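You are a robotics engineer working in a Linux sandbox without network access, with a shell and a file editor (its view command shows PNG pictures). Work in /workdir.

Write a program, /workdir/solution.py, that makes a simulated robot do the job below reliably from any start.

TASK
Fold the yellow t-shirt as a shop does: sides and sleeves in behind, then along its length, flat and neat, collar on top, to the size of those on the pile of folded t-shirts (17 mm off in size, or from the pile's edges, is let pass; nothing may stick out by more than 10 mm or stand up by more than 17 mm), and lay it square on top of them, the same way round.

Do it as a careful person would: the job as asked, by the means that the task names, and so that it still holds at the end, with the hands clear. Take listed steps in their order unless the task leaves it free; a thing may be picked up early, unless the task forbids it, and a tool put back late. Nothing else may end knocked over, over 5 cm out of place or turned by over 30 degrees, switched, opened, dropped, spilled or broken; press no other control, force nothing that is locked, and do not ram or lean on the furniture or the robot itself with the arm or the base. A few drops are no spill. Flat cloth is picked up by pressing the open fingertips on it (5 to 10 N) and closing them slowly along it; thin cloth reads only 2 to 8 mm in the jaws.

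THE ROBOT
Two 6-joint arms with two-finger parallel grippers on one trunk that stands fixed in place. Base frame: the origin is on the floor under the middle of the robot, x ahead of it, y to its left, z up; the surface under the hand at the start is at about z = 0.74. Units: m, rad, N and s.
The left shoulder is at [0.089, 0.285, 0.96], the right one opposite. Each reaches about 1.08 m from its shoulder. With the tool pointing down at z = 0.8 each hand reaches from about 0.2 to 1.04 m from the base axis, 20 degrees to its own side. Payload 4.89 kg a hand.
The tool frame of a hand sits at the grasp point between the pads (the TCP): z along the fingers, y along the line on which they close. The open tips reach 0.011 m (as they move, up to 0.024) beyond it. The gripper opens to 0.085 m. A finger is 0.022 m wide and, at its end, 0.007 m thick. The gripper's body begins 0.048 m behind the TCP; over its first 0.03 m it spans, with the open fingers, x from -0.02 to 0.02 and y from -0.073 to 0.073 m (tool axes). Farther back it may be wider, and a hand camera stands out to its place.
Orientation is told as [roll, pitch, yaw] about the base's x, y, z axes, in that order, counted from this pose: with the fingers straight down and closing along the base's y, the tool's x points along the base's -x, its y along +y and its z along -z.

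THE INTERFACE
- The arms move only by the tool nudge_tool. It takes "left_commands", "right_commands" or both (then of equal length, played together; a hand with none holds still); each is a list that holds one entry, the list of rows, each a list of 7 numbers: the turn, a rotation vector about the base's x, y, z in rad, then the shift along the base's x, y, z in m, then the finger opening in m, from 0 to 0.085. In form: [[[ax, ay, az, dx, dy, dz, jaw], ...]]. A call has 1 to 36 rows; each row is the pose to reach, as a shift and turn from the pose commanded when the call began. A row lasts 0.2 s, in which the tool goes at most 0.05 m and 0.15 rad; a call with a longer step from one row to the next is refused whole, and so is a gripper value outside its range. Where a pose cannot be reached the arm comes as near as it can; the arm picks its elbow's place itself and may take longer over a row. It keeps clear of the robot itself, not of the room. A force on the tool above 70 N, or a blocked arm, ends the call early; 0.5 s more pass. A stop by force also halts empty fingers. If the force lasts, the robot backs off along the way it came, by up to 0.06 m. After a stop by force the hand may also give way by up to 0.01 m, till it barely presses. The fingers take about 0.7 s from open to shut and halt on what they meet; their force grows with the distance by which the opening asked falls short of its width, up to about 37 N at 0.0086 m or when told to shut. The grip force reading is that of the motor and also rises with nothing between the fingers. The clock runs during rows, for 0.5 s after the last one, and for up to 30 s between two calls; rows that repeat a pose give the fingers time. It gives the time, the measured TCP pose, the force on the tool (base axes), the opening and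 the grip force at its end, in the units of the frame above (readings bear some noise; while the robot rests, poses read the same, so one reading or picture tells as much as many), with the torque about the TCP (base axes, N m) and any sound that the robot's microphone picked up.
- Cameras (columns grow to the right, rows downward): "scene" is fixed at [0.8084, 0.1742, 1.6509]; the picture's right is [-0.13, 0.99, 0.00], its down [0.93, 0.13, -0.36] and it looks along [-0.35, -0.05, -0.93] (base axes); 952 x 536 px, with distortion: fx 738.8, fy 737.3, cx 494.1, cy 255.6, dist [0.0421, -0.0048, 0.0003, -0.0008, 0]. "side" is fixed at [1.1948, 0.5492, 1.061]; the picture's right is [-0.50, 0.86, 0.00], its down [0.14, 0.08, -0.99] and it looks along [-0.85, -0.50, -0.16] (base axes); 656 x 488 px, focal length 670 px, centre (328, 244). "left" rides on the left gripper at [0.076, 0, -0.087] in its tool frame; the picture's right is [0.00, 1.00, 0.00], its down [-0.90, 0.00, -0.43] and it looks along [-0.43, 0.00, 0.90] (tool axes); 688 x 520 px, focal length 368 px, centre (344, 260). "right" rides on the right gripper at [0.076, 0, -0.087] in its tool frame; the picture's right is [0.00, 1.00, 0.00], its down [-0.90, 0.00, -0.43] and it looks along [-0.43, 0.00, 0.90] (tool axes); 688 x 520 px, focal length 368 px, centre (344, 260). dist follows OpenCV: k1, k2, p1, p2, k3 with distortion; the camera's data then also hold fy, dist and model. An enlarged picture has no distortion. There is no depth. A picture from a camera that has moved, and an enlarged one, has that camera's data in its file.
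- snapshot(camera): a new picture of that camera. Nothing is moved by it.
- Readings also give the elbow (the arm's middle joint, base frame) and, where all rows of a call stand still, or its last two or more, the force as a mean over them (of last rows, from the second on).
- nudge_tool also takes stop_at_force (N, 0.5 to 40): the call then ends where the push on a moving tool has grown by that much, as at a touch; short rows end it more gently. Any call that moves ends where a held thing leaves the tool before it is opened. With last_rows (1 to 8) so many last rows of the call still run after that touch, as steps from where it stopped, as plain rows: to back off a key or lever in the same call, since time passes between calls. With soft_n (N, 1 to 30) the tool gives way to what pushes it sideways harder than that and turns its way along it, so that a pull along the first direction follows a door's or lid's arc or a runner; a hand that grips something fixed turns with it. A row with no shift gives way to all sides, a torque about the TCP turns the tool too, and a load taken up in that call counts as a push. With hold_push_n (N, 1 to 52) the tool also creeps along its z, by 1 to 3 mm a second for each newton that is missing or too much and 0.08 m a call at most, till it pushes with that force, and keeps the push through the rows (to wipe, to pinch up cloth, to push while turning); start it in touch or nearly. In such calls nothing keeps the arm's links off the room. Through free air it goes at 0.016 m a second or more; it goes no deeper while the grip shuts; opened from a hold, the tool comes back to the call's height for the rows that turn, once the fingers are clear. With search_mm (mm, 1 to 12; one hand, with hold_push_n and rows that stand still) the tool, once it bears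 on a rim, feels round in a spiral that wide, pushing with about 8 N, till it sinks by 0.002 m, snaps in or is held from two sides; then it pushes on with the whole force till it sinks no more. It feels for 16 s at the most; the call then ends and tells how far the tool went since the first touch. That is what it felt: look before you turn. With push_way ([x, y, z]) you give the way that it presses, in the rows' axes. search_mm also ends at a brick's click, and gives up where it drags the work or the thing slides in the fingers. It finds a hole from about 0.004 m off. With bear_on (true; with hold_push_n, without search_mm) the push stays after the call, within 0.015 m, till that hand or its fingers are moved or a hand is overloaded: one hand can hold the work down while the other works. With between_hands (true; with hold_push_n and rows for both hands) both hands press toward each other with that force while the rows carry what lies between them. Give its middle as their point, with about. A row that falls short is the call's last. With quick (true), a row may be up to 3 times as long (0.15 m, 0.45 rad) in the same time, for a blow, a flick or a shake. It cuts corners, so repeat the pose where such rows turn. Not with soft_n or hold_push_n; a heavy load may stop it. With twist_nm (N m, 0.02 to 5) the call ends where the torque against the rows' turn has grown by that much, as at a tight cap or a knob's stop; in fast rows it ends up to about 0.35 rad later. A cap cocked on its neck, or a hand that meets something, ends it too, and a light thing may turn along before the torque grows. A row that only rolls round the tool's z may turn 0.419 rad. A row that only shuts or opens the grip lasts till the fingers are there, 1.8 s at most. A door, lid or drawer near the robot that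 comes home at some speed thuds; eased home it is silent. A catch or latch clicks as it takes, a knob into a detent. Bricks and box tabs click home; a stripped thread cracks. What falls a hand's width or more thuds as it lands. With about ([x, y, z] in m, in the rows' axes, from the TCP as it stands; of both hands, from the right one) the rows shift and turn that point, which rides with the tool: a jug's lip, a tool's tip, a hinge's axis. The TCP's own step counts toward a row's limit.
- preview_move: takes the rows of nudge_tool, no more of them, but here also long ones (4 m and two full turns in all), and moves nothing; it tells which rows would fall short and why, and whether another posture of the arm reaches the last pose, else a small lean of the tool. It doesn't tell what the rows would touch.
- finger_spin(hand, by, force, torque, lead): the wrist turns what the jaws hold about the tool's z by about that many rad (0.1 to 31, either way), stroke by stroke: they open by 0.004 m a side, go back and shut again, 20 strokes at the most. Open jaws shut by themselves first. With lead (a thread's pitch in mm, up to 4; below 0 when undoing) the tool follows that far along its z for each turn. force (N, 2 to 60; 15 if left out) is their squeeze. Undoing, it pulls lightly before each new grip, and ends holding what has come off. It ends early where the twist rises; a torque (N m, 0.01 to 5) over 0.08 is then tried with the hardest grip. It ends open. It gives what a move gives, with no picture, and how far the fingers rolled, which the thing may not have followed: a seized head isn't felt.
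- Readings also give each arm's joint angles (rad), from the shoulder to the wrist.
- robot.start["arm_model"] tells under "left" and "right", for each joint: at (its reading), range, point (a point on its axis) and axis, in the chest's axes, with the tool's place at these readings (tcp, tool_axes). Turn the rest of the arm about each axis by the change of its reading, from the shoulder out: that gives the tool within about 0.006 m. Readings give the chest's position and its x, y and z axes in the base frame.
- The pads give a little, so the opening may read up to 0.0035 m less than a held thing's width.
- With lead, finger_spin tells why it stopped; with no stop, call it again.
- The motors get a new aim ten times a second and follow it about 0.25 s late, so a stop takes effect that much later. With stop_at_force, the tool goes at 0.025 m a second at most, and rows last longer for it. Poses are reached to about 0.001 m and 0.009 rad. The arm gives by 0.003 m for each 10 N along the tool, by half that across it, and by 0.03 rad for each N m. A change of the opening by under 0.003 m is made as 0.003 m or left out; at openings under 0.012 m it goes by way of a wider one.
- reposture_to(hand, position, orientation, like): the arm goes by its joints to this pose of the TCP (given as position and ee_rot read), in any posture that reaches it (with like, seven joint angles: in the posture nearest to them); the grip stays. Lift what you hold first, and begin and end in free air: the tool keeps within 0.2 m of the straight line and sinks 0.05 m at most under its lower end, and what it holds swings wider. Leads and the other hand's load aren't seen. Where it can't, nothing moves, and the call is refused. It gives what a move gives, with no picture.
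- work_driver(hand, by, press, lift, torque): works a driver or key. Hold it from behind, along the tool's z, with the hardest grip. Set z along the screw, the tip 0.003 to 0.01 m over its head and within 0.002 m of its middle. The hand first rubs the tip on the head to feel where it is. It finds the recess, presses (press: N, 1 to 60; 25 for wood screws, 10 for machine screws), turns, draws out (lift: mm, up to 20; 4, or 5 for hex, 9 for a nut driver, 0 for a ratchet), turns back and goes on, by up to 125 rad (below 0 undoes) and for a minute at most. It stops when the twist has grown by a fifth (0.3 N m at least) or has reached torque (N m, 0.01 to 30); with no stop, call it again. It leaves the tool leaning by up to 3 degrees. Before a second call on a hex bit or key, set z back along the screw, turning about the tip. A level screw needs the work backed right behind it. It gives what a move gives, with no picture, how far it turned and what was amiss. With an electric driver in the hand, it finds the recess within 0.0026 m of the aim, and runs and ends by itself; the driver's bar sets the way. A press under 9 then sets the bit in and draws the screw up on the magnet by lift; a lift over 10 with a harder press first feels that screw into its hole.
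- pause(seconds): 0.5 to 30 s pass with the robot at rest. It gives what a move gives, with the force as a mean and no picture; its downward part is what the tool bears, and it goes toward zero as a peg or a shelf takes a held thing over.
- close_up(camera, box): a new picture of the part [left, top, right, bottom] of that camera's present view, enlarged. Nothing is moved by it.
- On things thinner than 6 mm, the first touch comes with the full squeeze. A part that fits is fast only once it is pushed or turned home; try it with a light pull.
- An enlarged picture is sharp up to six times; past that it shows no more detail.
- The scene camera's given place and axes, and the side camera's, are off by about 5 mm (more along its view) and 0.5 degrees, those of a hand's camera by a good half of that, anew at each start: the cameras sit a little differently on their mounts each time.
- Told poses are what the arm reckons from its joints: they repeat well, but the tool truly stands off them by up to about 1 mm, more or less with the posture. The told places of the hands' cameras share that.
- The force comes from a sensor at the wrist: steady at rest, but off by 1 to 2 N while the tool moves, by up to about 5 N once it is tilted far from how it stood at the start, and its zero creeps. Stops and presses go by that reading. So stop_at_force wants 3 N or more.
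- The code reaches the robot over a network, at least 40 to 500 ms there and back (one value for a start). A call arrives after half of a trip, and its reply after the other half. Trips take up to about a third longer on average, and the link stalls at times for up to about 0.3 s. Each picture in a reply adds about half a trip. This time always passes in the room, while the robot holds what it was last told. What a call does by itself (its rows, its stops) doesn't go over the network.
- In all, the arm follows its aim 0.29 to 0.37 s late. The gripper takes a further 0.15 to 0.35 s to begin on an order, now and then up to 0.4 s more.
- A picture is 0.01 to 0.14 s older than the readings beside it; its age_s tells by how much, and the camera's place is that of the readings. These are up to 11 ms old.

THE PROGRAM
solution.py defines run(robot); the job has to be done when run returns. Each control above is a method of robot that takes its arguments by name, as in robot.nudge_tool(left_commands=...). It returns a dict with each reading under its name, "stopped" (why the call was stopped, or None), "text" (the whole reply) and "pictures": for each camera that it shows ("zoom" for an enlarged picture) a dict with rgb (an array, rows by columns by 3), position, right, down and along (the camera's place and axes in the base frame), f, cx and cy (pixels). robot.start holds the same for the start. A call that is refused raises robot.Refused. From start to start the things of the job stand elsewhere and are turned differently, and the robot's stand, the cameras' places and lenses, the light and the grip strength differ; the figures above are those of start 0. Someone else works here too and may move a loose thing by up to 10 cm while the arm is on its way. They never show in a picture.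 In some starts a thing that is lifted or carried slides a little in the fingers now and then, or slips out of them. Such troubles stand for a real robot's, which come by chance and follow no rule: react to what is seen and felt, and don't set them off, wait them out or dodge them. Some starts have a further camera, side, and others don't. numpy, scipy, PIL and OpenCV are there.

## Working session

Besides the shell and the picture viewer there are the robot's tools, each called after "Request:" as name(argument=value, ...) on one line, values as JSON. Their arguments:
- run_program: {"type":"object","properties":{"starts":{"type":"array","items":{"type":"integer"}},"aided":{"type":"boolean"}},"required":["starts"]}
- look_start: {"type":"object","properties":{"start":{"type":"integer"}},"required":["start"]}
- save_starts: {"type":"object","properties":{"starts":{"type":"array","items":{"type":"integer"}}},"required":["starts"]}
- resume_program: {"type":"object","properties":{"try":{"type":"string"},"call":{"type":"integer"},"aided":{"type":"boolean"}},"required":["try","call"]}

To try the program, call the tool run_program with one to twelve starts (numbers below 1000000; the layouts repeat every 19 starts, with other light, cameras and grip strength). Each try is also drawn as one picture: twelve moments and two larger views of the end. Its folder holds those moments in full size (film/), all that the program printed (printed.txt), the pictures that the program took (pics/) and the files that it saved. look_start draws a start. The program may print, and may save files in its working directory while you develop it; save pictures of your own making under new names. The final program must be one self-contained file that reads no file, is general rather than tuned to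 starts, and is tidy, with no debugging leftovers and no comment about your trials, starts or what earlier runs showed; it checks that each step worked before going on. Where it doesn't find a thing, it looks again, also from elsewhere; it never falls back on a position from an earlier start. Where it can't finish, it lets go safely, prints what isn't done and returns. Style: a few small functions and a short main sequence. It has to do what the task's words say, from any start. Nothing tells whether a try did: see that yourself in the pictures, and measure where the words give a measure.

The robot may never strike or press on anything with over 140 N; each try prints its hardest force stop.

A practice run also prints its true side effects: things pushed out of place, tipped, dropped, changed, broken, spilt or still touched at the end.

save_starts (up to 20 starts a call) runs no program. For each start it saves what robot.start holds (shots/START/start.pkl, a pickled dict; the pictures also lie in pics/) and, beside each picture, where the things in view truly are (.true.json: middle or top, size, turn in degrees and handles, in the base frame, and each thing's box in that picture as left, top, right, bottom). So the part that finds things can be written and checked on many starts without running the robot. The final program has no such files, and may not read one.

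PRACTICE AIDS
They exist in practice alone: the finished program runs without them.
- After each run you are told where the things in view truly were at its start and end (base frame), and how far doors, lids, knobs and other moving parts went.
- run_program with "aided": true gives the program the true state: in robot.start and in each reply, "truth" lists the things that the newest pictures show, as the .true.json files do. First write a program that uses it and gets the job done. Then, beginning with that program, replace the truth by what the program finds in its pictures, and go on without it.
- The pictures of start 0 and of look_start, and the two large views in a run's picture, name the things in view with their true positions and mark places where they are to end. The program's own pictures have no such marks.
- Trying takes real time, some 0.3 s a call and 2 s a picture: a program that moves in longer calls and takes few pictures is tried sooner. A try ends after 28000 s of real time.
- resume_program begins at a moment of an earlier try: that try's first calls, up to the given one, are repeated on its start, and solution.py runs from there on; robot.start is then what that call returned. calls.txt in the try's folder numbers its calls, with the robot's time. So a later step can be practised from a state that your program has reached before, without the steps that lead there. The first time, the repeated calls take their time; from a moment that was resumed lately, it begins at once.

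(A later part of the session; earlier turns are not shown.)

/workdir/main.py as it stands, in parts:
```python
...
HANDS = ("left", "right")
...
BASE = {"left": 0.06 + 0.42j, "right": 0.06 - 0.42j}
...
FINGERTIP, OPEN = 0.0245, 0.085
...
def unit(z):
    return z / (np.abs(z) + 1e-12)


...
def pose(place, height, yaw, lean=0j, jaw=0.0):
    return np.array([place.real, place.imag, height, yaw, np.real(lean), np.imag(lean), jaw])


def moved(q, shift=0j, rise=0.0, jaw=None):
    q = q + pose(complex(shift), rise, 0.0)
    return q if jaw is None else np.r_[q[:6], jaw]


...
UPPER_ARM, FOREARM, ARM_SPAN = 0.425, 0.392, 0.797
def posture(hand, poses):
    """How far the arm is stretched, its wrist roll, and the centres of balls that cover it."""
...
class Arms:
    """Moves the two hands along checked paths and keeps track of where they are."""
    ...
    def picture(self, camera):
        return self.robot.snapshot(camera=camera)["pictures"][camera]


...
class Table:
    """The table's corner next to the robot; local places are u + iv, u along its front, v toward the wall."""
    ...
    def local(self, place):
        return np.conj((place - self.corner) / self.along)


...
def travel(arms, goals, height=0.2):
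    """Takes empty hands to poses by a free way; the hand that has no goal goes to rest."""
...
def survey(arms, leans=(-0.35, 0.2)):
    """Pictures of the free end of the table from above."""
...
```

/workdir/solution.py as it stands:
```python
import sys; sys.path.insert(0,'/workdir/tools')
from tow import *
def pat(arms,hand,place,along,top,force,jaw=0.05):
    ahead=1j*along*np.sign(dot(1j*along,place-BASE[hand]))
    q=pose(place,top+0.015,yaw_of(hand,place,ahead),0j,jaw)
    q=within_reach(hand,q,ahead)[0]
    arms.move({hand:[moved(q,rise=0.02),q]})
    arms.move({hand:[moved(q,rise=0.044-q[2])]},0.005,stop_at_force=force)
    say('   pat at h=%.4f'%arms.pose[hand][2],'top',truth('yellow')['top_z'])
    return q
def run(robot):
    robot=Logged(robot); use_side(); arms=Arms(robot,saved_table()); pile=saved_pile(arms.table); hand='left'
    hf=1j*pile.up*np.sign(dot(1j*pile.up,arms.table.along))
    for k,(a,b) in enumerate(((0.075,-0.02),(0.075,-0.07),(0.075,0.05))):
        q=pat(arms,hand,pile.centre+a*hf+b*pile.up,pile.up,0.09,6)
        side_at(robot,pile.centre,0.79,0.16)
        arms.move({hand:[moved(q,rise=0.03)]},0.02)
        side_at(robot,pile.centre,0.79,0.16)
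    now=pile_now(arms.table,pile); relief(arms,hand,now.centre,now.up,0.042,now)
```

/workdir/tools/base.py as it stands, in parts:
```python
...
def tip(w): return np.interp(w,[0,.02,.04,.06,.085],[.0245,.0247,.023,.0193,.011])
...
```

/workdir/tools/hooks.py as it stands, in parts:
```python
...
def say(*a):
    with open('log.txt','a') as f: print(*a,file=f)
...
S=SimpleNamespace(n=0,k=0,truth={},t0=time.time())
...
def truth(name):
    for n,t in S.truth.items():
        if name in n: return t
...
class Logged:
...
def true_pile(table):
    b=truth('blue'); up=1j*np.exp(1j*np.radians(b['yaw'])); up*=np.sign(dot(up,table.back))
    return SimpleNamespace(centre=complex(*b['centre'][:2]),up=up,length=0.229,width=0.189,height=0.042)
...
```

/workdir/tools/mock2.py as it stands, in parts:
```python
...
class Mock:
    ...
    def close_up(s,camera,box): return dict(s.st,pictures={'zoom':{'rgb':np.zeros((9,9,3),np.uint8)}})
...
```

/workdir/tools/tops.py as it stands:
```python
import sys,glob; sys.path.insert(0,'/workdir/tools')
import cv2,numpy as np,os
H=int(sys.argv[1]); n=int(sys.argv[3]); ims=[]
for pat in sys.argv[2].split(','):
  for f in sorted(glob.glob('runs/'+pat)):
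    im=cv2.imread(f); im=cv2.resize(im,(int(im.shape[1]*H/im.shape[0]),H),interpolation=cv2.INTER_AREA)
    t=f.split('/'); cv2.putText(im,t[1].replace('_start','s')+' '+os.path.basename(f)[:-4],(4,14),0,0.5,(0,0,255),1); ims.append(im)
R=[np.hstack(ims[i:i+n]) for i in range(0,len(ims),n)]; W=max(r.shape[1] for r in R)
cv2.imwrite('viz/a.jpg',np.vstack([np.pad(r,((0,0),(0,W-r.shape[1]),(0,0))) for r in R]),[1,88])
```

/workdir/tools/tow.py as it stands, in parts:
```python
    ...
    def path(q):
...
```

```bash
cd /workdir && ls runs/003_start5/pics | head -30; ls runs/019_start14/pics | tr '\n' ' '; cat runs/019_start15/solution.py; grep -h SHIRT runs/01[789]_*/log.txt | cut -c1-230 | head -70
```

```text
000_left.json
000_left.png
000_right.json
000_right.png
000_scene.json
000_scene.png
000_side.json
000_side.png
002_left.json
002_left.png
003_right.json
003_right.png
004_scene.json
004_scene.png
000_left.json 000_left.png 000_right.json 000_right.png 000_scene.json 000_scene.png 000_side.json 000_side.png 002_right.json 002_right.png 004_right.json 004_right.png 018_right.json 018_right.png 021_right.json 021_right.png 035_right.json 035_right.png 037_right.json 037_right.png 048_right.json 048_right.png 050_right.json 050_right.png 061_right.json 061_right.png 063_right.json 063_right.png 074_right.json 074_right.png 076_right.json 076_right.png 086_right.json 086_right.png 089_right.json 089_right.png 091_left.json 091_left.png 100_right.json 100_right.png 102_right.json 102_right.png import sys; sys.path.insert(0,'/workdir/tools')
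from hooks import *
V={0:(.103,.085,'top',.5),19:(.103,.075,'hem',.8),38:(.105,.065,'top',.85),1:(.103,.075,'top',.65),14:(.103,.08,'hem',.8),15:(.103,.07,'top',.4)}
def flip(arms,b):
    edges=[(b.edge_toward(-1,0.068j*s),-b.up) for s in (1,-1)]; options=[]
    def path(q,tilt):
        return [moved(q,0,0.05,0),moved(q,-0.02*b.up,0.235,0),moved(q,0.0*b.up,0.2,0),
                moved(q,0.12*b.up,0.09,0)+pose(0j,0,0,-0.4*b.up),moved(q,0.19*b.up,0.022,0)+pose(0j,0,0,-0.65*b.up)]
    o,_=two_handed(arms,edges,0.036,path,0.012)
    pinch(arms,{h:p[0] for h,p in o.items()},{h:-b.up for h in HANDS})
    arms.move({h:path(arms.pose[h],0) for h in HANDS},0.04); let_go(arms,{h:0.035*b.up for h in HANDS})
def drag(arms,b,pile,high=0.06):
    way=arms.table.along; edge=b.edge_toward(-1); options=[]
    end=pile.centre+0.06*way
    def path(q):
        turn=np.angle(way/-b.up); T=pose(0j,0,turn)
        at=lambda z,h: moved(q,z-plane(q),h,0)+T
        return [moved(q,0,0.02,0),at(end-0.24*way,high),at(end-0.14*way,high+0.01),at(end-0.05*way,high),at(end,0.046)]
    for q in edge_grips('left',edge,-b.up,0.036,0j,0.012): options.append({'left':[q]+path(q)})
    o=options[main.easiest(arms,options)]
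    pinch(arms,{'left':o['left'][0]},{'left':-b.up}); p=path(arms.pose['left'])
    arms.move({'left':p[:3]},0.03); side_pic(arms.robot,'side',pile.centre-0.1*way,0.25)
    arms.move({'left':p[3:]},0.03); let_go(arms,{'left':0.01*way})
def run(robot):
    robot=Logged(robot); top,hem,how,arch=V[start_no()]
    arms=Arms(robot,Table([robot.start['pictures'][c] for c in ('scene','left','right')]))
    pile=true_pile(arms.table)
    try:
        plan=by_AB(arms,see_shirt(arms),True); tell(arms,plan); lay_out(arms,plan)
        for k in range(4):
            shirt=see_shirt(arms)
            if k and not shirt.face_up and shirt.area>0.125 and min(shirt.shows('neck',s) for s in (1,-1))>0.5: break
            if k==3: return
            plan=by_shoulders(arms,None,shirt,True,.17); tell(arms,plan)
            if plan is None: return
            lay_out(arms,plan)
        for side in (1,-1):
            fold_side(arms,shirt,side,top,hem); strip=see_bundle(arms,shirt.up)
        if how=='top':
            fold_top_over(arms,strip,0.232,arch); bundle=see_bundle(arms,-strip.up,0.015)
        else:
            fold_hem_up(arms,strip,0.232,arch); bundle=see_bundle(arms,strip.up,0.015)
            flip(arms,bundle); bundle=see_bundle(arms,-bundle.up,0.015)
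        oblique(arms,'left',bundle.centre,'obl')
        drag(arms,bundle,pile)
        look_at(arms,'left',pile.centre,'pile'); oblique(arms,'left',pile.centre,'obl')
    except Setback as e:
        say('SETBACK',e,arms.reading['text'])
        if any(arms.pose[h][6]==0 for h in HANDS): let_go(arms,{h:0j for h in HANDS})
        see_shirt(arms)
   SHIRT area 0.034 up False score 98 {'neck': (0.77, 0.52), 'shoulder': (0.47, 0.67), 'sleeve': (0.0, 0.03), 'cuff': (0.0, 0.0), 'armpit': (0.0, 0.0), 'side': (0.0, 0.0), 'hem': (0.0, 0.0)}
   SHIRT area 0.103 up True score 223 {'neck': (0.9, 0.89), 'shoulder': (0.66, 0.99), 'sleeve': (0.23, 0.95), 'cuff': (0.0, 0.94), 'armpit': (0.0, 0.68), 'side': (0.0, 0.3), 'hem': (0.0, 0.19)}
   SHIRT area 0.129 up False score 154 {'neck': (0.3, 0.0), 'shoulder': (0.69, 0.0), 'sleeve': (0.43, 0.19), 'cuff': (0.0, 0.65), 'armpit': (0.06, 0.05), 'side': (0.42, 0.75), 'hem': (0.54, 0.84)}
   SHIRT area 0.136 up True score 335 {'neck': (0.93, 0.98), 'shoulder': (0.9, 0.92), 'sleeve': (0.73, 0.89), 'cuff': (0.66, 0.59), 'armpit': (0.31, 0.48), 'side': (0.78, 0.84), 'hem': (0.63, 0.83)}
   SHIRT area 0.034 up False score 99 {'neck': (0.78, 0.51), 'shoulder': (0.49, 0.67), 'sleeve': (0.0, 0.03), 'cuff': (0.0, 0.0), 'armpit': (0.0, 0.0), 'side': (0.0, 0.0), 'hem': (0.0, 0.0)}
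   SHIRT area 0.103 up True score 237 {'neck': (0.94, 0.95), 'shoulder': (0.95, 0.91), 'sleeve': (0.55, 0.96), 'cuff': (0.0, 0.91), 'armpit': (0.0, 0.47), 'side': (0.0, 0.13), 'hem': (0.0, 0.12)}
   SHIRT area 0.132 up False score 196 {'neck': (0.87, 0.95), 'shoulder': (0.96, 0.14), 'sleeve': (0.6, 0.27), 'cuff': (0.01, 0.01), 'armpit': (0.02, 0.56), 'side': (0.22, 0.49), 'hem': (0.28, 0.57)}
   SHIRT area 0.137 up True score 262 {'neck': (0.93, 0.91), 'shoulder': (0.79, 0.73), 'sleeve': (0.78, 0.38), 'cuff': (0.56, 0.53), 'armpit': (0.89, 0.31), 'side': (0.17, 0.39), 'hem': (0.65, 0.66)}
   SHIRT area 0.035 up False score 97 {'neck': (0.93, 0.9), 'shoulder': (0.43, 0.29), 'sleeve': (0.0, 0.0), 'cuff': (0.0, 0.0), 'armpit': (0.0, 0.0), 'side': (0.0, 0.0), 'hem': (0.0, 0.0)}
   SHIRT area 0.113 up False score 290 {'neck': (0.99, 0.97), 'shoulder': (0.99, 0.95), 'sleeve': (0.9, 0.64), 'cuff': (0.94, 0.56), 'armpit': (0.79, 0.18), 'side': (0.64, 0.02), 'hem': (0.46, 0.0)}
   SHIRT area 0.137 up True score 256 {'neck': (0.78, 0.76), 'shoulder': (0.96, 0.85), 'sleeve': (0.79, 0.45), 'cuff': (0.89, 0.02), 'armpit': (0.69, 0.07), 'side': (0.41, 0.72), 'hem': (0.15, 0.15)}
   SHIRT area 0.139 up False score 286 {'neck': (0.92, 0.88), 'shoulder': (0.85, 0.94), 'sleeve': (0.5, 0.73), 'cuff': (0.38, 0.84), 'armpit': (0.66, 0.2), 'side': (0.59, 0.56), 'hem': (0.26, 0.6)}
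   SHIRT area 0.034 up False score 95 {'neck': (0.55, 0.71), 'shoulder': (0.81, 0.27), 'sleeve': (0.04, 0.0), 'cuff': (0.0, 0.0), 'armpit': (0.0, 0.0), 'side': (0.0, 0.0), 'hem': (0.0, 0.0)}
   SHIRT area 0.102 up True score 238 {'neck': (0.93, 0.97), 'shoulder': (0.94, 0.95), 'sleeve': (0.27, 0.98), 'cuff': (0.0, 0.9), 'armpit': (0.0, 0.75), 'side': (0.0, 0.09), 'hem': (0.0, 0.41)}
   SHIRT area 0.134 up False score 283 {'neck': (0.98, 0.87), 'shoulder': (0.97, 0.99), 'sleeve': (0.74, 0.49), 'cuff': (0.8, 0.0), 'armpit': (0.53, 0.0), 'side': (0.49, 0.75), 'hem': (0.46, 0.3)}
   SHIRT area 0.133 up True score 232 {'neck': (0.0, 0.75), 'shoulder': (0.0, 0.88), 'sleeve': (0.5, 0.77), 'cuff': (0.54, 0.78), 'armpit': (0.0, 0.66), 'side': (0.92, 0.67), 'hem': (0.6, 0.56)}
   SHIRT area 0.035 up False score 99 {'neck': (0.78, 0.51), 'shoulder': (0.5, 0.66), 'sleeve': (0.0, 0.03), 'cuff': (0.0, 0.0), 'armpit': (0.0, 0.0), 'side': (0.0, 0.0), 'hem': (0.0, 0.0)}
   SHIRT area 0.118 up False score 288 {'neck': (0.91, 0.96), 'shoulder': (0.93, 0.95), 'sleeve': (0.88, 0.78), 'cuff': (0.91, 0.64), 'armpit': (0.77, 0.42), 'side': (0.83, 0.0), 'hem': (0.06, 0.0)}
   SHIRT area 0.143 up True score 317 {'neck': (0.8, 0.9), 'shoulder': (0.98, 0.82), 'sleeve': (0.84, 0.66), 'cuff': (0.89, 0.69), 'armpit': (0.38, 0.78), 'side': (0.92, 0.91), 'hem': (0.32, 0.03)}
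   SHIRT area 0.142 up False score 305 {'neck': (0.93, 0.97), 'shoulder': (0.76, 0.94), 'sleeve': (0.59, 0.65), 'cuff': (0.86, 0.86), 'armpit': (0.85, 0.19), 'side': (0.94, 0.72), 'hem': (0.02, 0.29)}
   SHIRT area 0.034 up False score 95 {'neck': (0.9, 0.9), 'shoulder': (0.42, 0.29), 'sleeve': (0.0, 0.0), 'cuff': (0.0, 0.0), 'armpit': (0.0, 0.0), 'side': (0.0, 0.0), 'hem': (0.0, 0.0)}
   SHIRT area 0.116 up False score 292 {'neck': (0.9, 0.97), 'shoulder': (0.96, 0.95), 'sleeve': (0.83, 0.79), 'cuff': (0.92, 0.7), 'armpit': (0.8, 0.66), 'side': (0.73, 0.0), 'hem': (0.19, 0.0)}
   SHIRT area 0.136 up True score 219 {'neck': (0.01, 0.29), 'shoulder': (0.0, 0.75), 'sleeve': (0.33, 0.9), 'cuff': (0.79, 0.76), 'armpit': (0.02, 0.69), 'side': (0.93, 0.93), 'hem': (0.69, 0.23)}
   SHIRT area 0.139 up False score 317 {'neck': (0.92, 0.96), 'shoulder': (0.86, 0.92), 'sleeve': (0.59, 0.6), 'cuff': (0.83, 0.41), 'armpit': (0.34, 0.15), 'side': (0.91, 0.86), 'hem': (0.46, 0.85)}
   SHIRT area 0.034 up False score 99 {'neck': (0.77, 0.52), 'shoulder': (0.48, 0.67), 'sleeve': (0.0, 0.03), 'cuff': (0.0, 0.0), 'armpit': (0.0, 0.0), 'side': (0.0, 0.0), 'hem': (0.0, 0.0)}
   SHIRT area 0.103 up True score 226 {'neck': (0.9, 0.93), 'shoulder': (0.74, 0.95), 'sleeve': (0.2, 0.98), 'cuff': (0.0, 0.91), 'armpit': (0.0, 0.6), 'side': (0.0, 0.28), 'hem': (0.0, 0.26)}
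   SHIRT area 0.139 up False score 320 {'neck': (0.99, 0.92), 'shoulder': (0.98, 0.87), 'sleeve': (0.89, 0.78), 'cuff': (0.68, 0.87), 'armpit': (0.47, 0.79), 'side': (0.8, 0.22), 'hem': (0.53, 0.56)}
   SHIRT area 0.033 up False score 100 {'neck': (0.93, 0.96), 'shoulder': (0.41, 0.33), 'sleeve': (0.0, 0.0), 'cuff': (0.0, 0.0), 'armpit': (0.0, 0.0), 'side': (0.0, 0.0), 'hem': (0.0, 0.0)}
   SHIRT area 0.101 up True score 242 {'neck': (0.93, 0.97), 'shoulder': (0.94, 0.94), 'sleeve': (0.4, 0.97), 'cuff': (0.0, 0.9), 'armpit': (0.0, 0.84), 'side': (0.0, 0.08), 'hem': (0.0, 0.43)}
   SHIRT area 0.132 up False score 261 {'neck': (0.9, 0.79), 'shoulder': (0.91, 0.91), 'sleeve': (0.92, 0.24), 'cuff': (0.61, 0.0), 'armpit': (0.54, 0.0), 'side': (0.66, 0.08), 'hem': (0.67, 0.73)}
   SHIRT area 0.034 up False score 100 {'neck': (0.93, 0.9), 'shoulder': (0.41, 0.37), 'sleeve': (0.0, 0.0), 'cuff': (0.0, 0.0), 'armpit': (0.0, 0.0), 'side': (0.0, 0.0), 'hem': (0.0, 0.0)}
   SHIRT area 0.103 up True score 235 {'neck': (0.81, 0.94), 'shoulder': (0.9, 0.99), 'sleeve': (0.34, 0.99), 'cuff': (0.0, 0.93), 'armpit': (0.0, 0.76), 'side': (0.0, 0.09), 'hem': (0.0, 0.34)}
   SHIRT area 0.139 up False score 292 {'neck': (0.89, 0.87), 'shoulder': (0.98, 0.91), 'sleeve': (0.92, 0.75), 'cuff': (0.75, 0.31), 'armpit': (0.51, 0.23), 'side': (0.67, 0.5), 'hem': (0.27, 0.21)}
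   SHIRT area 0.035 up False score 95 {'neck': (0.52, 0.82), 'shoulder': (0.7, 0.11), 'sleeve': (0.3, 0.0), 'cuff': (0.0, 0.0), 'armpit': (0.0, 0.0), 'side': (0.0, 0.0), 'hem': (0.0, 0.0)}
   SHIRT area 0.115 up False score 285 {'neck': (0.99, 0.88), 'shoulder': (0.99, 0.93), 'sleeve': (0.8, 0.78), 'cuff': (0.98, 0.67), 'armpit': (0.72, 0.31), 'side': (0.57, 0.01), 'hem': (0.29, 0.0)}
   SHIRT area 0.144 up True score 307 {'neck': (0.72, 0.83), 'shoulder': (0.93, 0.87), 'sleeve': (0.7, 0.92), 'cuff': (0.7, 0.94), 'armpit': (0.66, 0.73), 'side': (0.7, 0.9), 'hem': (0.08, 0.09)}
   SHIRT area 0.145 up False score 312 {'neck': (0.99, 0.89), 'shoulder': (0.95, 0.95), 'sleeve': (0.79, 0.38), 'cuff': (0.93, 0.74), 'armpit': (0.78, 0.18), 'side': (0.94, 0.84), 'hem': (0.09, 0.14)}
   SHIRT area 0.034 up False score 98 {'neck': (0.77, 0.52), 'shoulder': (0.48, 0.67), 'sleeve': (0.0, 0.0), 'cuff': (0.0, 0.0), 'armpit': (0.0, 0.0), 'side': (0.0, 0.0), 'hem': (0.0, 0.0)}
   SHIRT area 0.102 up True score 236 {'neck': (0.89, 0.98), 'shoulder': (0.95, 0.94), 'sleeve': (0.45, 0.95), 'cuff': (0.0, 0.95), 'armpit': (0.0, 0.55), 'side': (0.0, 0.14), 'hem': (0.0, 0.12)}
   SHIRT area 0.134 up False score 253 {'neck': (0.82, 0.79), 'shoulder': (0.94, 0.96), 'sleeve': (0.89, 0.31), 'cuff': (0.48, 0.0), 'armpit': (0.44, 0.28), 'side': (0.7, 0.21), 'hem': (0.18, 0.52)}
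   SHIRT area 0.035 up False score 99 {'neck': (0.0, 0.71), 'shoulder': (0.0, 0.81), 'sleeve': (0.0, 0.87), 'cuff': (0.0, 0.28), 'armpit': (0.0, 0.04), 'side': (0.0, 0.0), 'hem': (0.0, 0.0)}
   SHIRT area 0.117 up False score 294 {'neck': (0.92, 0.96), 'shoulder': (0.97, 0.95), 'sleeve': (0.87, 0.72), 'cuff': (0.88, 0.74), 'armpit': (0.78, 0.66), 'side': (0.77, 0.0), 'hem': (0.2, 0.0)}
   SHIRT area 0.143 up True score 299 {'neck': (0.9, 0.78), 'shoulder': (0.95, 0.92), 'sleeve': (0.8, 0.75), 'cuff': (0.63, 0.7), 'armpit': (0.33, 0.14), 'side': (0.72, 0.87), 'hem': (0.32, 0.02)}
   SHIRT area 0.140 up False score 305 {'neck': (0.95, 0.91), 'shoulder': (0.95, 0.99), 'sleeve': (0.3, 0.47), 'cuff': (0.36, 0.77), 'armpit': (0.79, 0.15), 'side': (0.97, 0.78), 'hem': (0.33, 0.77)}
   SHIRT area 0.060 up False score 127 {'neck': (0.16, 0.37), 'shoulder': (0.9, 0.63), 'sleeve': (0.66, 0.02), 'cuff': (0.62, 0.0), 'armpit': (0.0, 0.0), 'side': (0.0, 0.0), 'hem': (0.0, 0.0)}
   SHIRT area 0.034 up False score 96 {'neck': (0.0, 0.71), 'shoulder': (0.0, 0.81), 'sleeve': (0.0, 0.84), 'cuff': (0.0, 0.18), 'armpit': (0.0, 0.13), 'side': (0.0, 0.0), 'hem': (0.0, 0.0)}
   SHIRT area 0.101 up True score 204 {'neck': (0.86, 0.96), 'shoulder': (0.48, 0.92), 'sleeve': (0.35, 0.97), 'cuff': (0.0, 0.84), 'armpit': (0.0, 0.46), 'side': (0.0, 0.04), 'hem': (0.0, 0.21)}
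   SHIRT area 0.131 up False score 229 {'neck': (0.57, 0.14), 'shoulder': (0.94, 0.84), 'sleeve': (0.72, 0.71), 'cuff': (0.0, 0.69), 'armpit': (0.07, 0.48), 'side': (0.34, 0.34), 'hem': (0.46, 0.74)}
   SHIRT area 0.134 up True score 244 {'neck': (0.69, 0.66), 'shoulder': (0.68, 0.18), 'sleeve': (0.57, 0.57), 'cuff': (0.47, 0.75), 'armpit': (0.54, 0.25), 'side': (0.72, 0.75), 'hem': (0.54, 0.72)}
   SHIRT area 0.134 up False score 240 {'neck': (0.89, 0.0), 'shoulder': (0.97, 0.03), 'sleeve': (0.82, 0.54), 'cuff': (0.46, 0.44), 'armpit': (0.65, 0.53), 'side': (0.47, 0.94), 'hem': (0.54, 0.88)}
   SHIRT area 0.033 up False score 97 {'neck': (0.92, 0.9), 'shoulder': (0.41, 0.33), 'sleeve': (0.0, 0.0), 'cuff': (0.0, 0.0), 'armpit': (0.0, 0.0), 'side': (0.0, 0.0), 'hem': (0.0, 0.0)}
   SHIRT area 0.097 up True score 225 {'neck': (0.93, 0.97), 'shoulder': (0.94, 0.88), 'sleeve': (0.26, 0.95), 'cuff': (0.0, 0.88), 'armpit': (0.0, 0.65), 'side': (0.0, 0.04), 'hem': (0.0, 0.19)}
   SHIRT area 0.130 up False score 242 {'neck': (0.91, 0.78), 'shoulder': (0.95, 0.95), 'sleeve': (0.34, 0.66), 'cuff': (0.11, 0.02), 'armpit': (0.53, 0.25), 'side': (0.56, 0.02), 'hem': (0.57, 0.75)}
   SHIRT area 0.034 up False score 100 {'neck': (0.93, 0.9), 'shoulder': (0.41, 0.37), 'sleeve': (0.0, 0.0), 'cuff': (0.0, 0.0), 'armpit': (0.0, 0.0), 'side': (0.0, 0.0), 'hem': (0.0, 0.0)}
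   SHIRT area 0.106 up True score 243 {'neck': (0.74, 0.94), 'shoulder': (0.9, 0.99), 'sleeve': (0.63, 0.99), 'cuff': (0.0, 0.88), 'armpit': (0.0, 0.69), 'side': (0.0, 0.14), 'hem': (0.0, 0.41)}
   SHIRT area 0.134 up False score 248 {'neck': (0.9, 0.85), 'shoulder': (0.94, 0.77), 'sleeve': (0.4, 0.58), 'cuff': (0.08, 0.33), 'armpit': (0.57, 0.45), 'side': (0.67, 0.15), 'hem': (0.4, 0.66)}
   SHIRT area 0.053 up True score 96 {'neck': (0.0, 0.0), 'shoulder': (0.95, 0.0), 'sleeve': (0.86, 0.0), 'cuff': (0.93, 0.0), 'armpit': (0.0, 0.0), 'side': (0.01, 0.0), 'hem': (0.0, 0.0)}
   SHIRT area 0.036 up False score 96 {'neck': (0.52, 0.83), 'shoulder': (0.71, 0.13), 'sleeve': (0.31, 0.0), 'cuff': (0.0, 0.0), 'armpit': (0.0, 0.0), 'side': (0.0, 0.0), 'hem': (0.0, 0.0)}
   SHIRT area 0.105 up True score 234 {'neck': (0.87, 0.92), 'shoulder': (0.9, 0.99), 'sleeve': (0.27, 0.98), 'cuff': (0.0, 0.81), 'armpit': (0.0, 0.53), 'side': (0.0, 0.16), 'hem': (0.0, 0.51)}
   SHIRT area 0.135 up False score 261 {'neck': (0.95, 0.88), 'shoulder': (0.98, 0.82), 'sleeve': (0.43, 0.46), 'cuff': (0.23, 0.23), 'armpit': (0.71, 0.21), 'side': (0.85, 0.53), 'hem': (0.11, 0.52)}
   SHIRT area 0.034 up False score 98 {'neck': (0.77, 0.52), 'shoulder': (0.48, 0.67), 'sleeve': (0.0, 0.0), 'cuff': (0.0, 0.0), 'armpit': (0.0, 0.0), 'side': (0.0, 0.0), 'hem': (0.0, 0.0)}
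   SHIRT area 0.102 up True score 231 {'neck': (0.94, 0.95), 'shoulder': (0.94, 0.95), 'sleeve': (0.16, 0.97), 'cuff': (0.0, 0.89), 'armpit': (0.0, 0.51), 'side': (0.0, 0.06), 'hem': (0.0, 0.48)}
   SHIRT area 0.133 up False score 227 {'neck': (0.75, 0.84), 'shoulder': (0.95, 0.85), 'sleeve': (0.75, 0.32), 'cuff': (0.21, 0.01), 'armpit': (0.31, 0.44), 'side': (0.48, 0.17), 'hem': (0.29, 0.39)}
   SHIRT area 0.035 up False score 99 {'neck': (0.0, 0.7), 'shoulder': (0.0, 0.8), 'sleeve': (0.0, 0.87), 'cuff': (0.0, 0.29), 'armpit': (0.0, 0.1), 'side': (0.0, 0.0), 'hem': (0.0, 0.0)}
   SHIRT area 0.106 up True score 246 {'neck': (0.9, 0.84), 'shoulder': (0.8, 0.95), 'sleeve': (0.55, 0.98), 'cuff': (0.0, 0.84), 'armpit': (0.0, 0.84), 'side': (0.0, 0.46), 'hem': (0.0, 0.36)}
   SHIRT area 0.131 up False score 195 {'neck': (0.73, 0.03), 'shoulder': (0.94, 0.0), 'sleeve': (0.35, 0.52), 'cuff': (0.09, 0.94), 'armpit': (0.57, 0.58), 'side': (0.23, 0.8), 'hem': (0.26, 0.72)}
   SHIRT area 0.141 up True score 293 {'neck': (0.98, 0.89), 'shoulder': (0.93, 0.78), 'sleeve': (0.45, 0.39), 'cuff': (0.56, 0.65), 'armpit': (0.04, 0.84), 'side': (0.91, 0.96), 'hem': (0.61, 0.04)}
   SHIRT area 0.131 up False score 209 {'neck': (0.73, 0.63), 'shoulder': (0.97, 0.27), 'sleeve': (0.5, 0.36), 'cuff': (0.01, 0.48), 'armpit': (0.0, 0.53), 'side': (0.45, 0.49), 'hem': (0.62, 0.41)}
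```

```bash
cd /workdir && cat runs/003_start5/solution.py | head -40; python3 tools/tops.py 330 '003_start[5-9]/pics/00[1-9]*.png,003_start18/pics/00[1-9]*.png' 4; python3 -c "
import cv2; print(cv2.imread('/workdir/viz/a.jpg').shape)"
```

```text
import sys; sys.path.insert(0,'/workdir/tools')
from base import *
def run(robot):
    print('wall',time.time())
    b=Bot(robot)
    sh=[t for t in robot.start['truth'] if t['name'].startswith('yellow')][0]
    c=np.array(sh['centre'])
    mid=(b.p['left']+b.p['right'])/2
    a=np.arctan2(mid[1],mid[0])
    if mid[1]>-0.1:
        b.move({'left':[([0.62,0.30,1.25],rot(0,(-0.1,0)))],'right':[([0.50,-0.15,1.25],rot(0,(-0.15,0)))]})
    else:
        b.move({'left':[([0.45,0.0,1.25],rot(-0.9,(0,0)))],'right':[([0.65,mid[1]-0.2,1.25],rot(0,(-0.15,0)))]})
    for h in HANDS: print(ik(h,b.p[h],b.R[h]),b.last[h+'_joint angles'],b.last[h+'_ee_rot'],Rot.from_matrix(b.R[h]@R0.T).as_euler('xyz'))
    for cam in ('left','right','scene'): b.snap(cam)
    print(b.truth)
    print('wall',time.time())
(1650, 2044, 3)
```

View /workdir/viz/a.jpg

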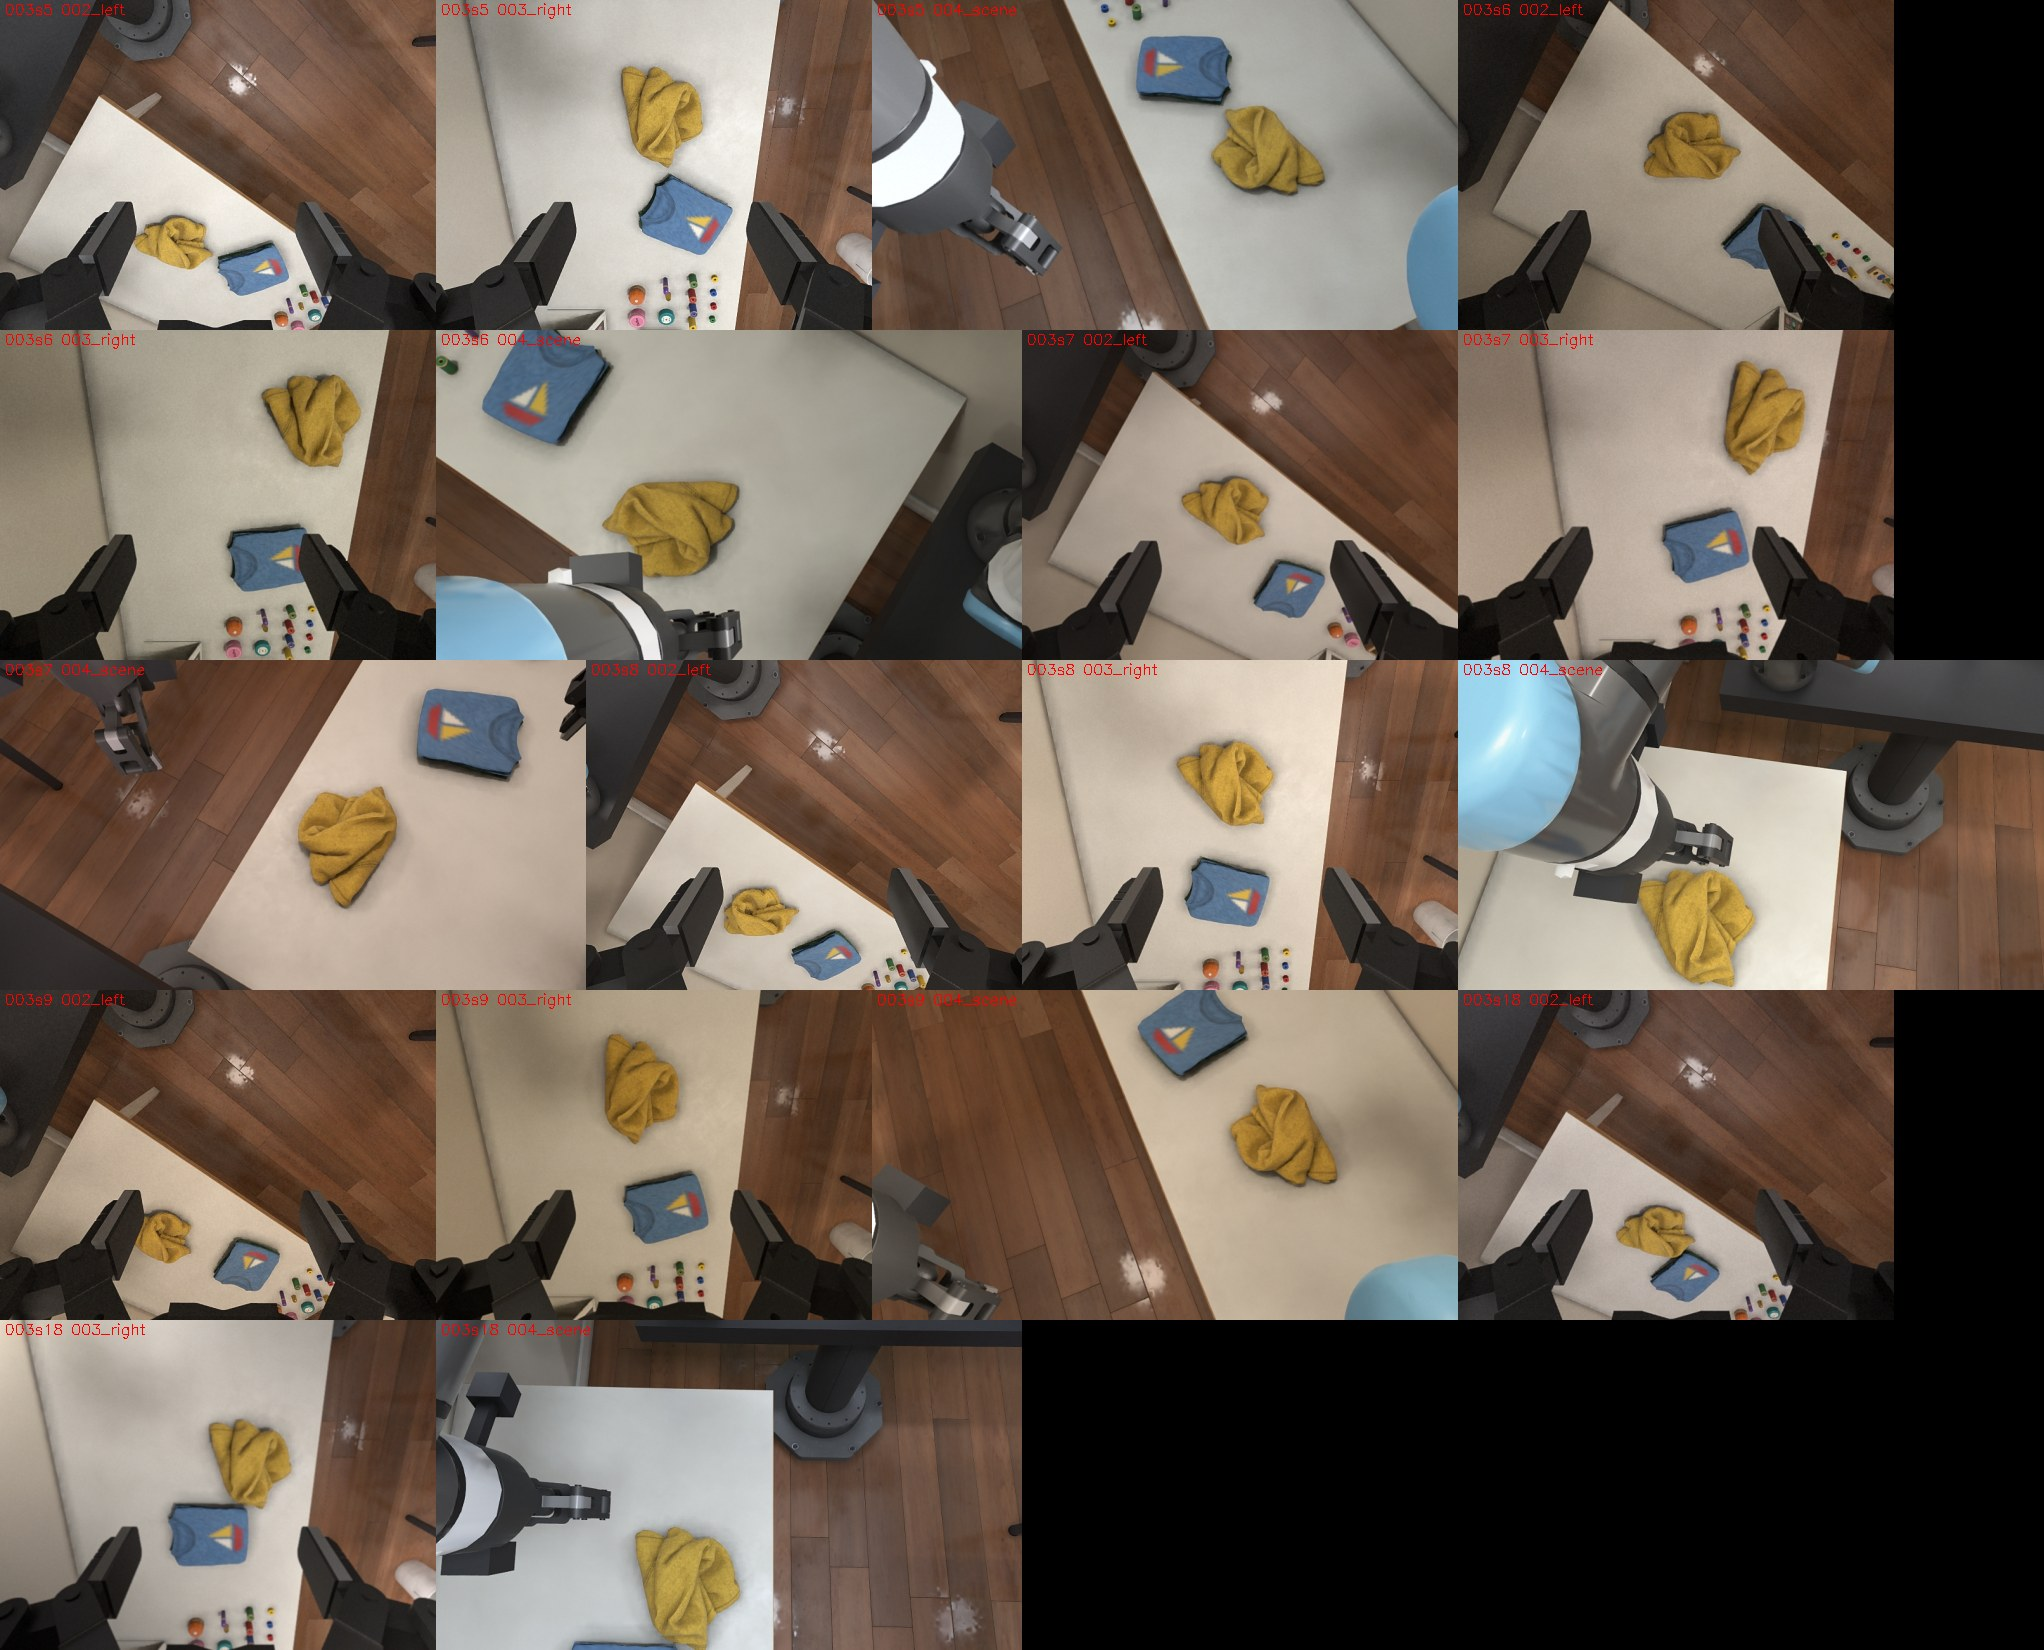

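```bash
cd /workdir && cp main.py tools/main_v22.py && cat > solution.py <<'EOF'
import sys,json; sys.path.insert(0,'/workdir/tools')
from hooks import *
def viewpoint(hand, target, distance):
    way = unit(target - BASE[hand])
    lean = np.arange(-0.19, 0.9, 0.02)
    tips = (0.076 - 0.1115j) * np.exp(1j * lean) + 1j * distance * np.exp(1j * (lean + 0.19))
    poses = np.array([pose(target + tip.real * way, tip.imag, np.angle(way), a * way, OPEN) for a, tip in zip(lean, tips)])
    return poses[np.maximum(posture(hand, poses)[0], ARM_SPAN - 0.02).argmin()]
def run(robot):
    robot=Logged(robot)
    arms=Arms(robot,Table([robot.start['pictures'][c] for c in ('scene','left','right')]))
    survey(arms,(-0.35,0.2,0.55))
    pile=true_pile(arms.table); heap=complex(*truth('yellow')['centre'][:2])
    json.dump(S.truth,open('truth.json','w'))
    hand=min(HANDS,key=lambda h:abs(pile.centre-BASE[h]))
    q=viewpoint(hand,heap,0.42); travel(arms,{hand:q}); arms.picture(hand)
    robot.close_up(camera=hand,box=[144,0,544,302])
    q=viewpoint(hand,pile.centre,0.48); say('PILE',hand,q.round(2),np.round(arms.table.local(pile.centre),3),abs(pile.centre-BASE[hand]))
    for s in (-1,1):
        travel(arms,{hand:moved(q,0.05j*s*np.exp(1j*q[3]))}); arms.picture(hand)
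EOF
python3 tools/mock2.py 15 '019_start15/pics/00[24]_right.png' | tail -3
```

```text
begin Sat Dec 26 06:29:54 2026
PILE left [ 0.84  0.33  0.36 -0.12  0.07 -0.01  0.08] (0.671+0.18j) 0.8274714496585366
clock 11.6
```

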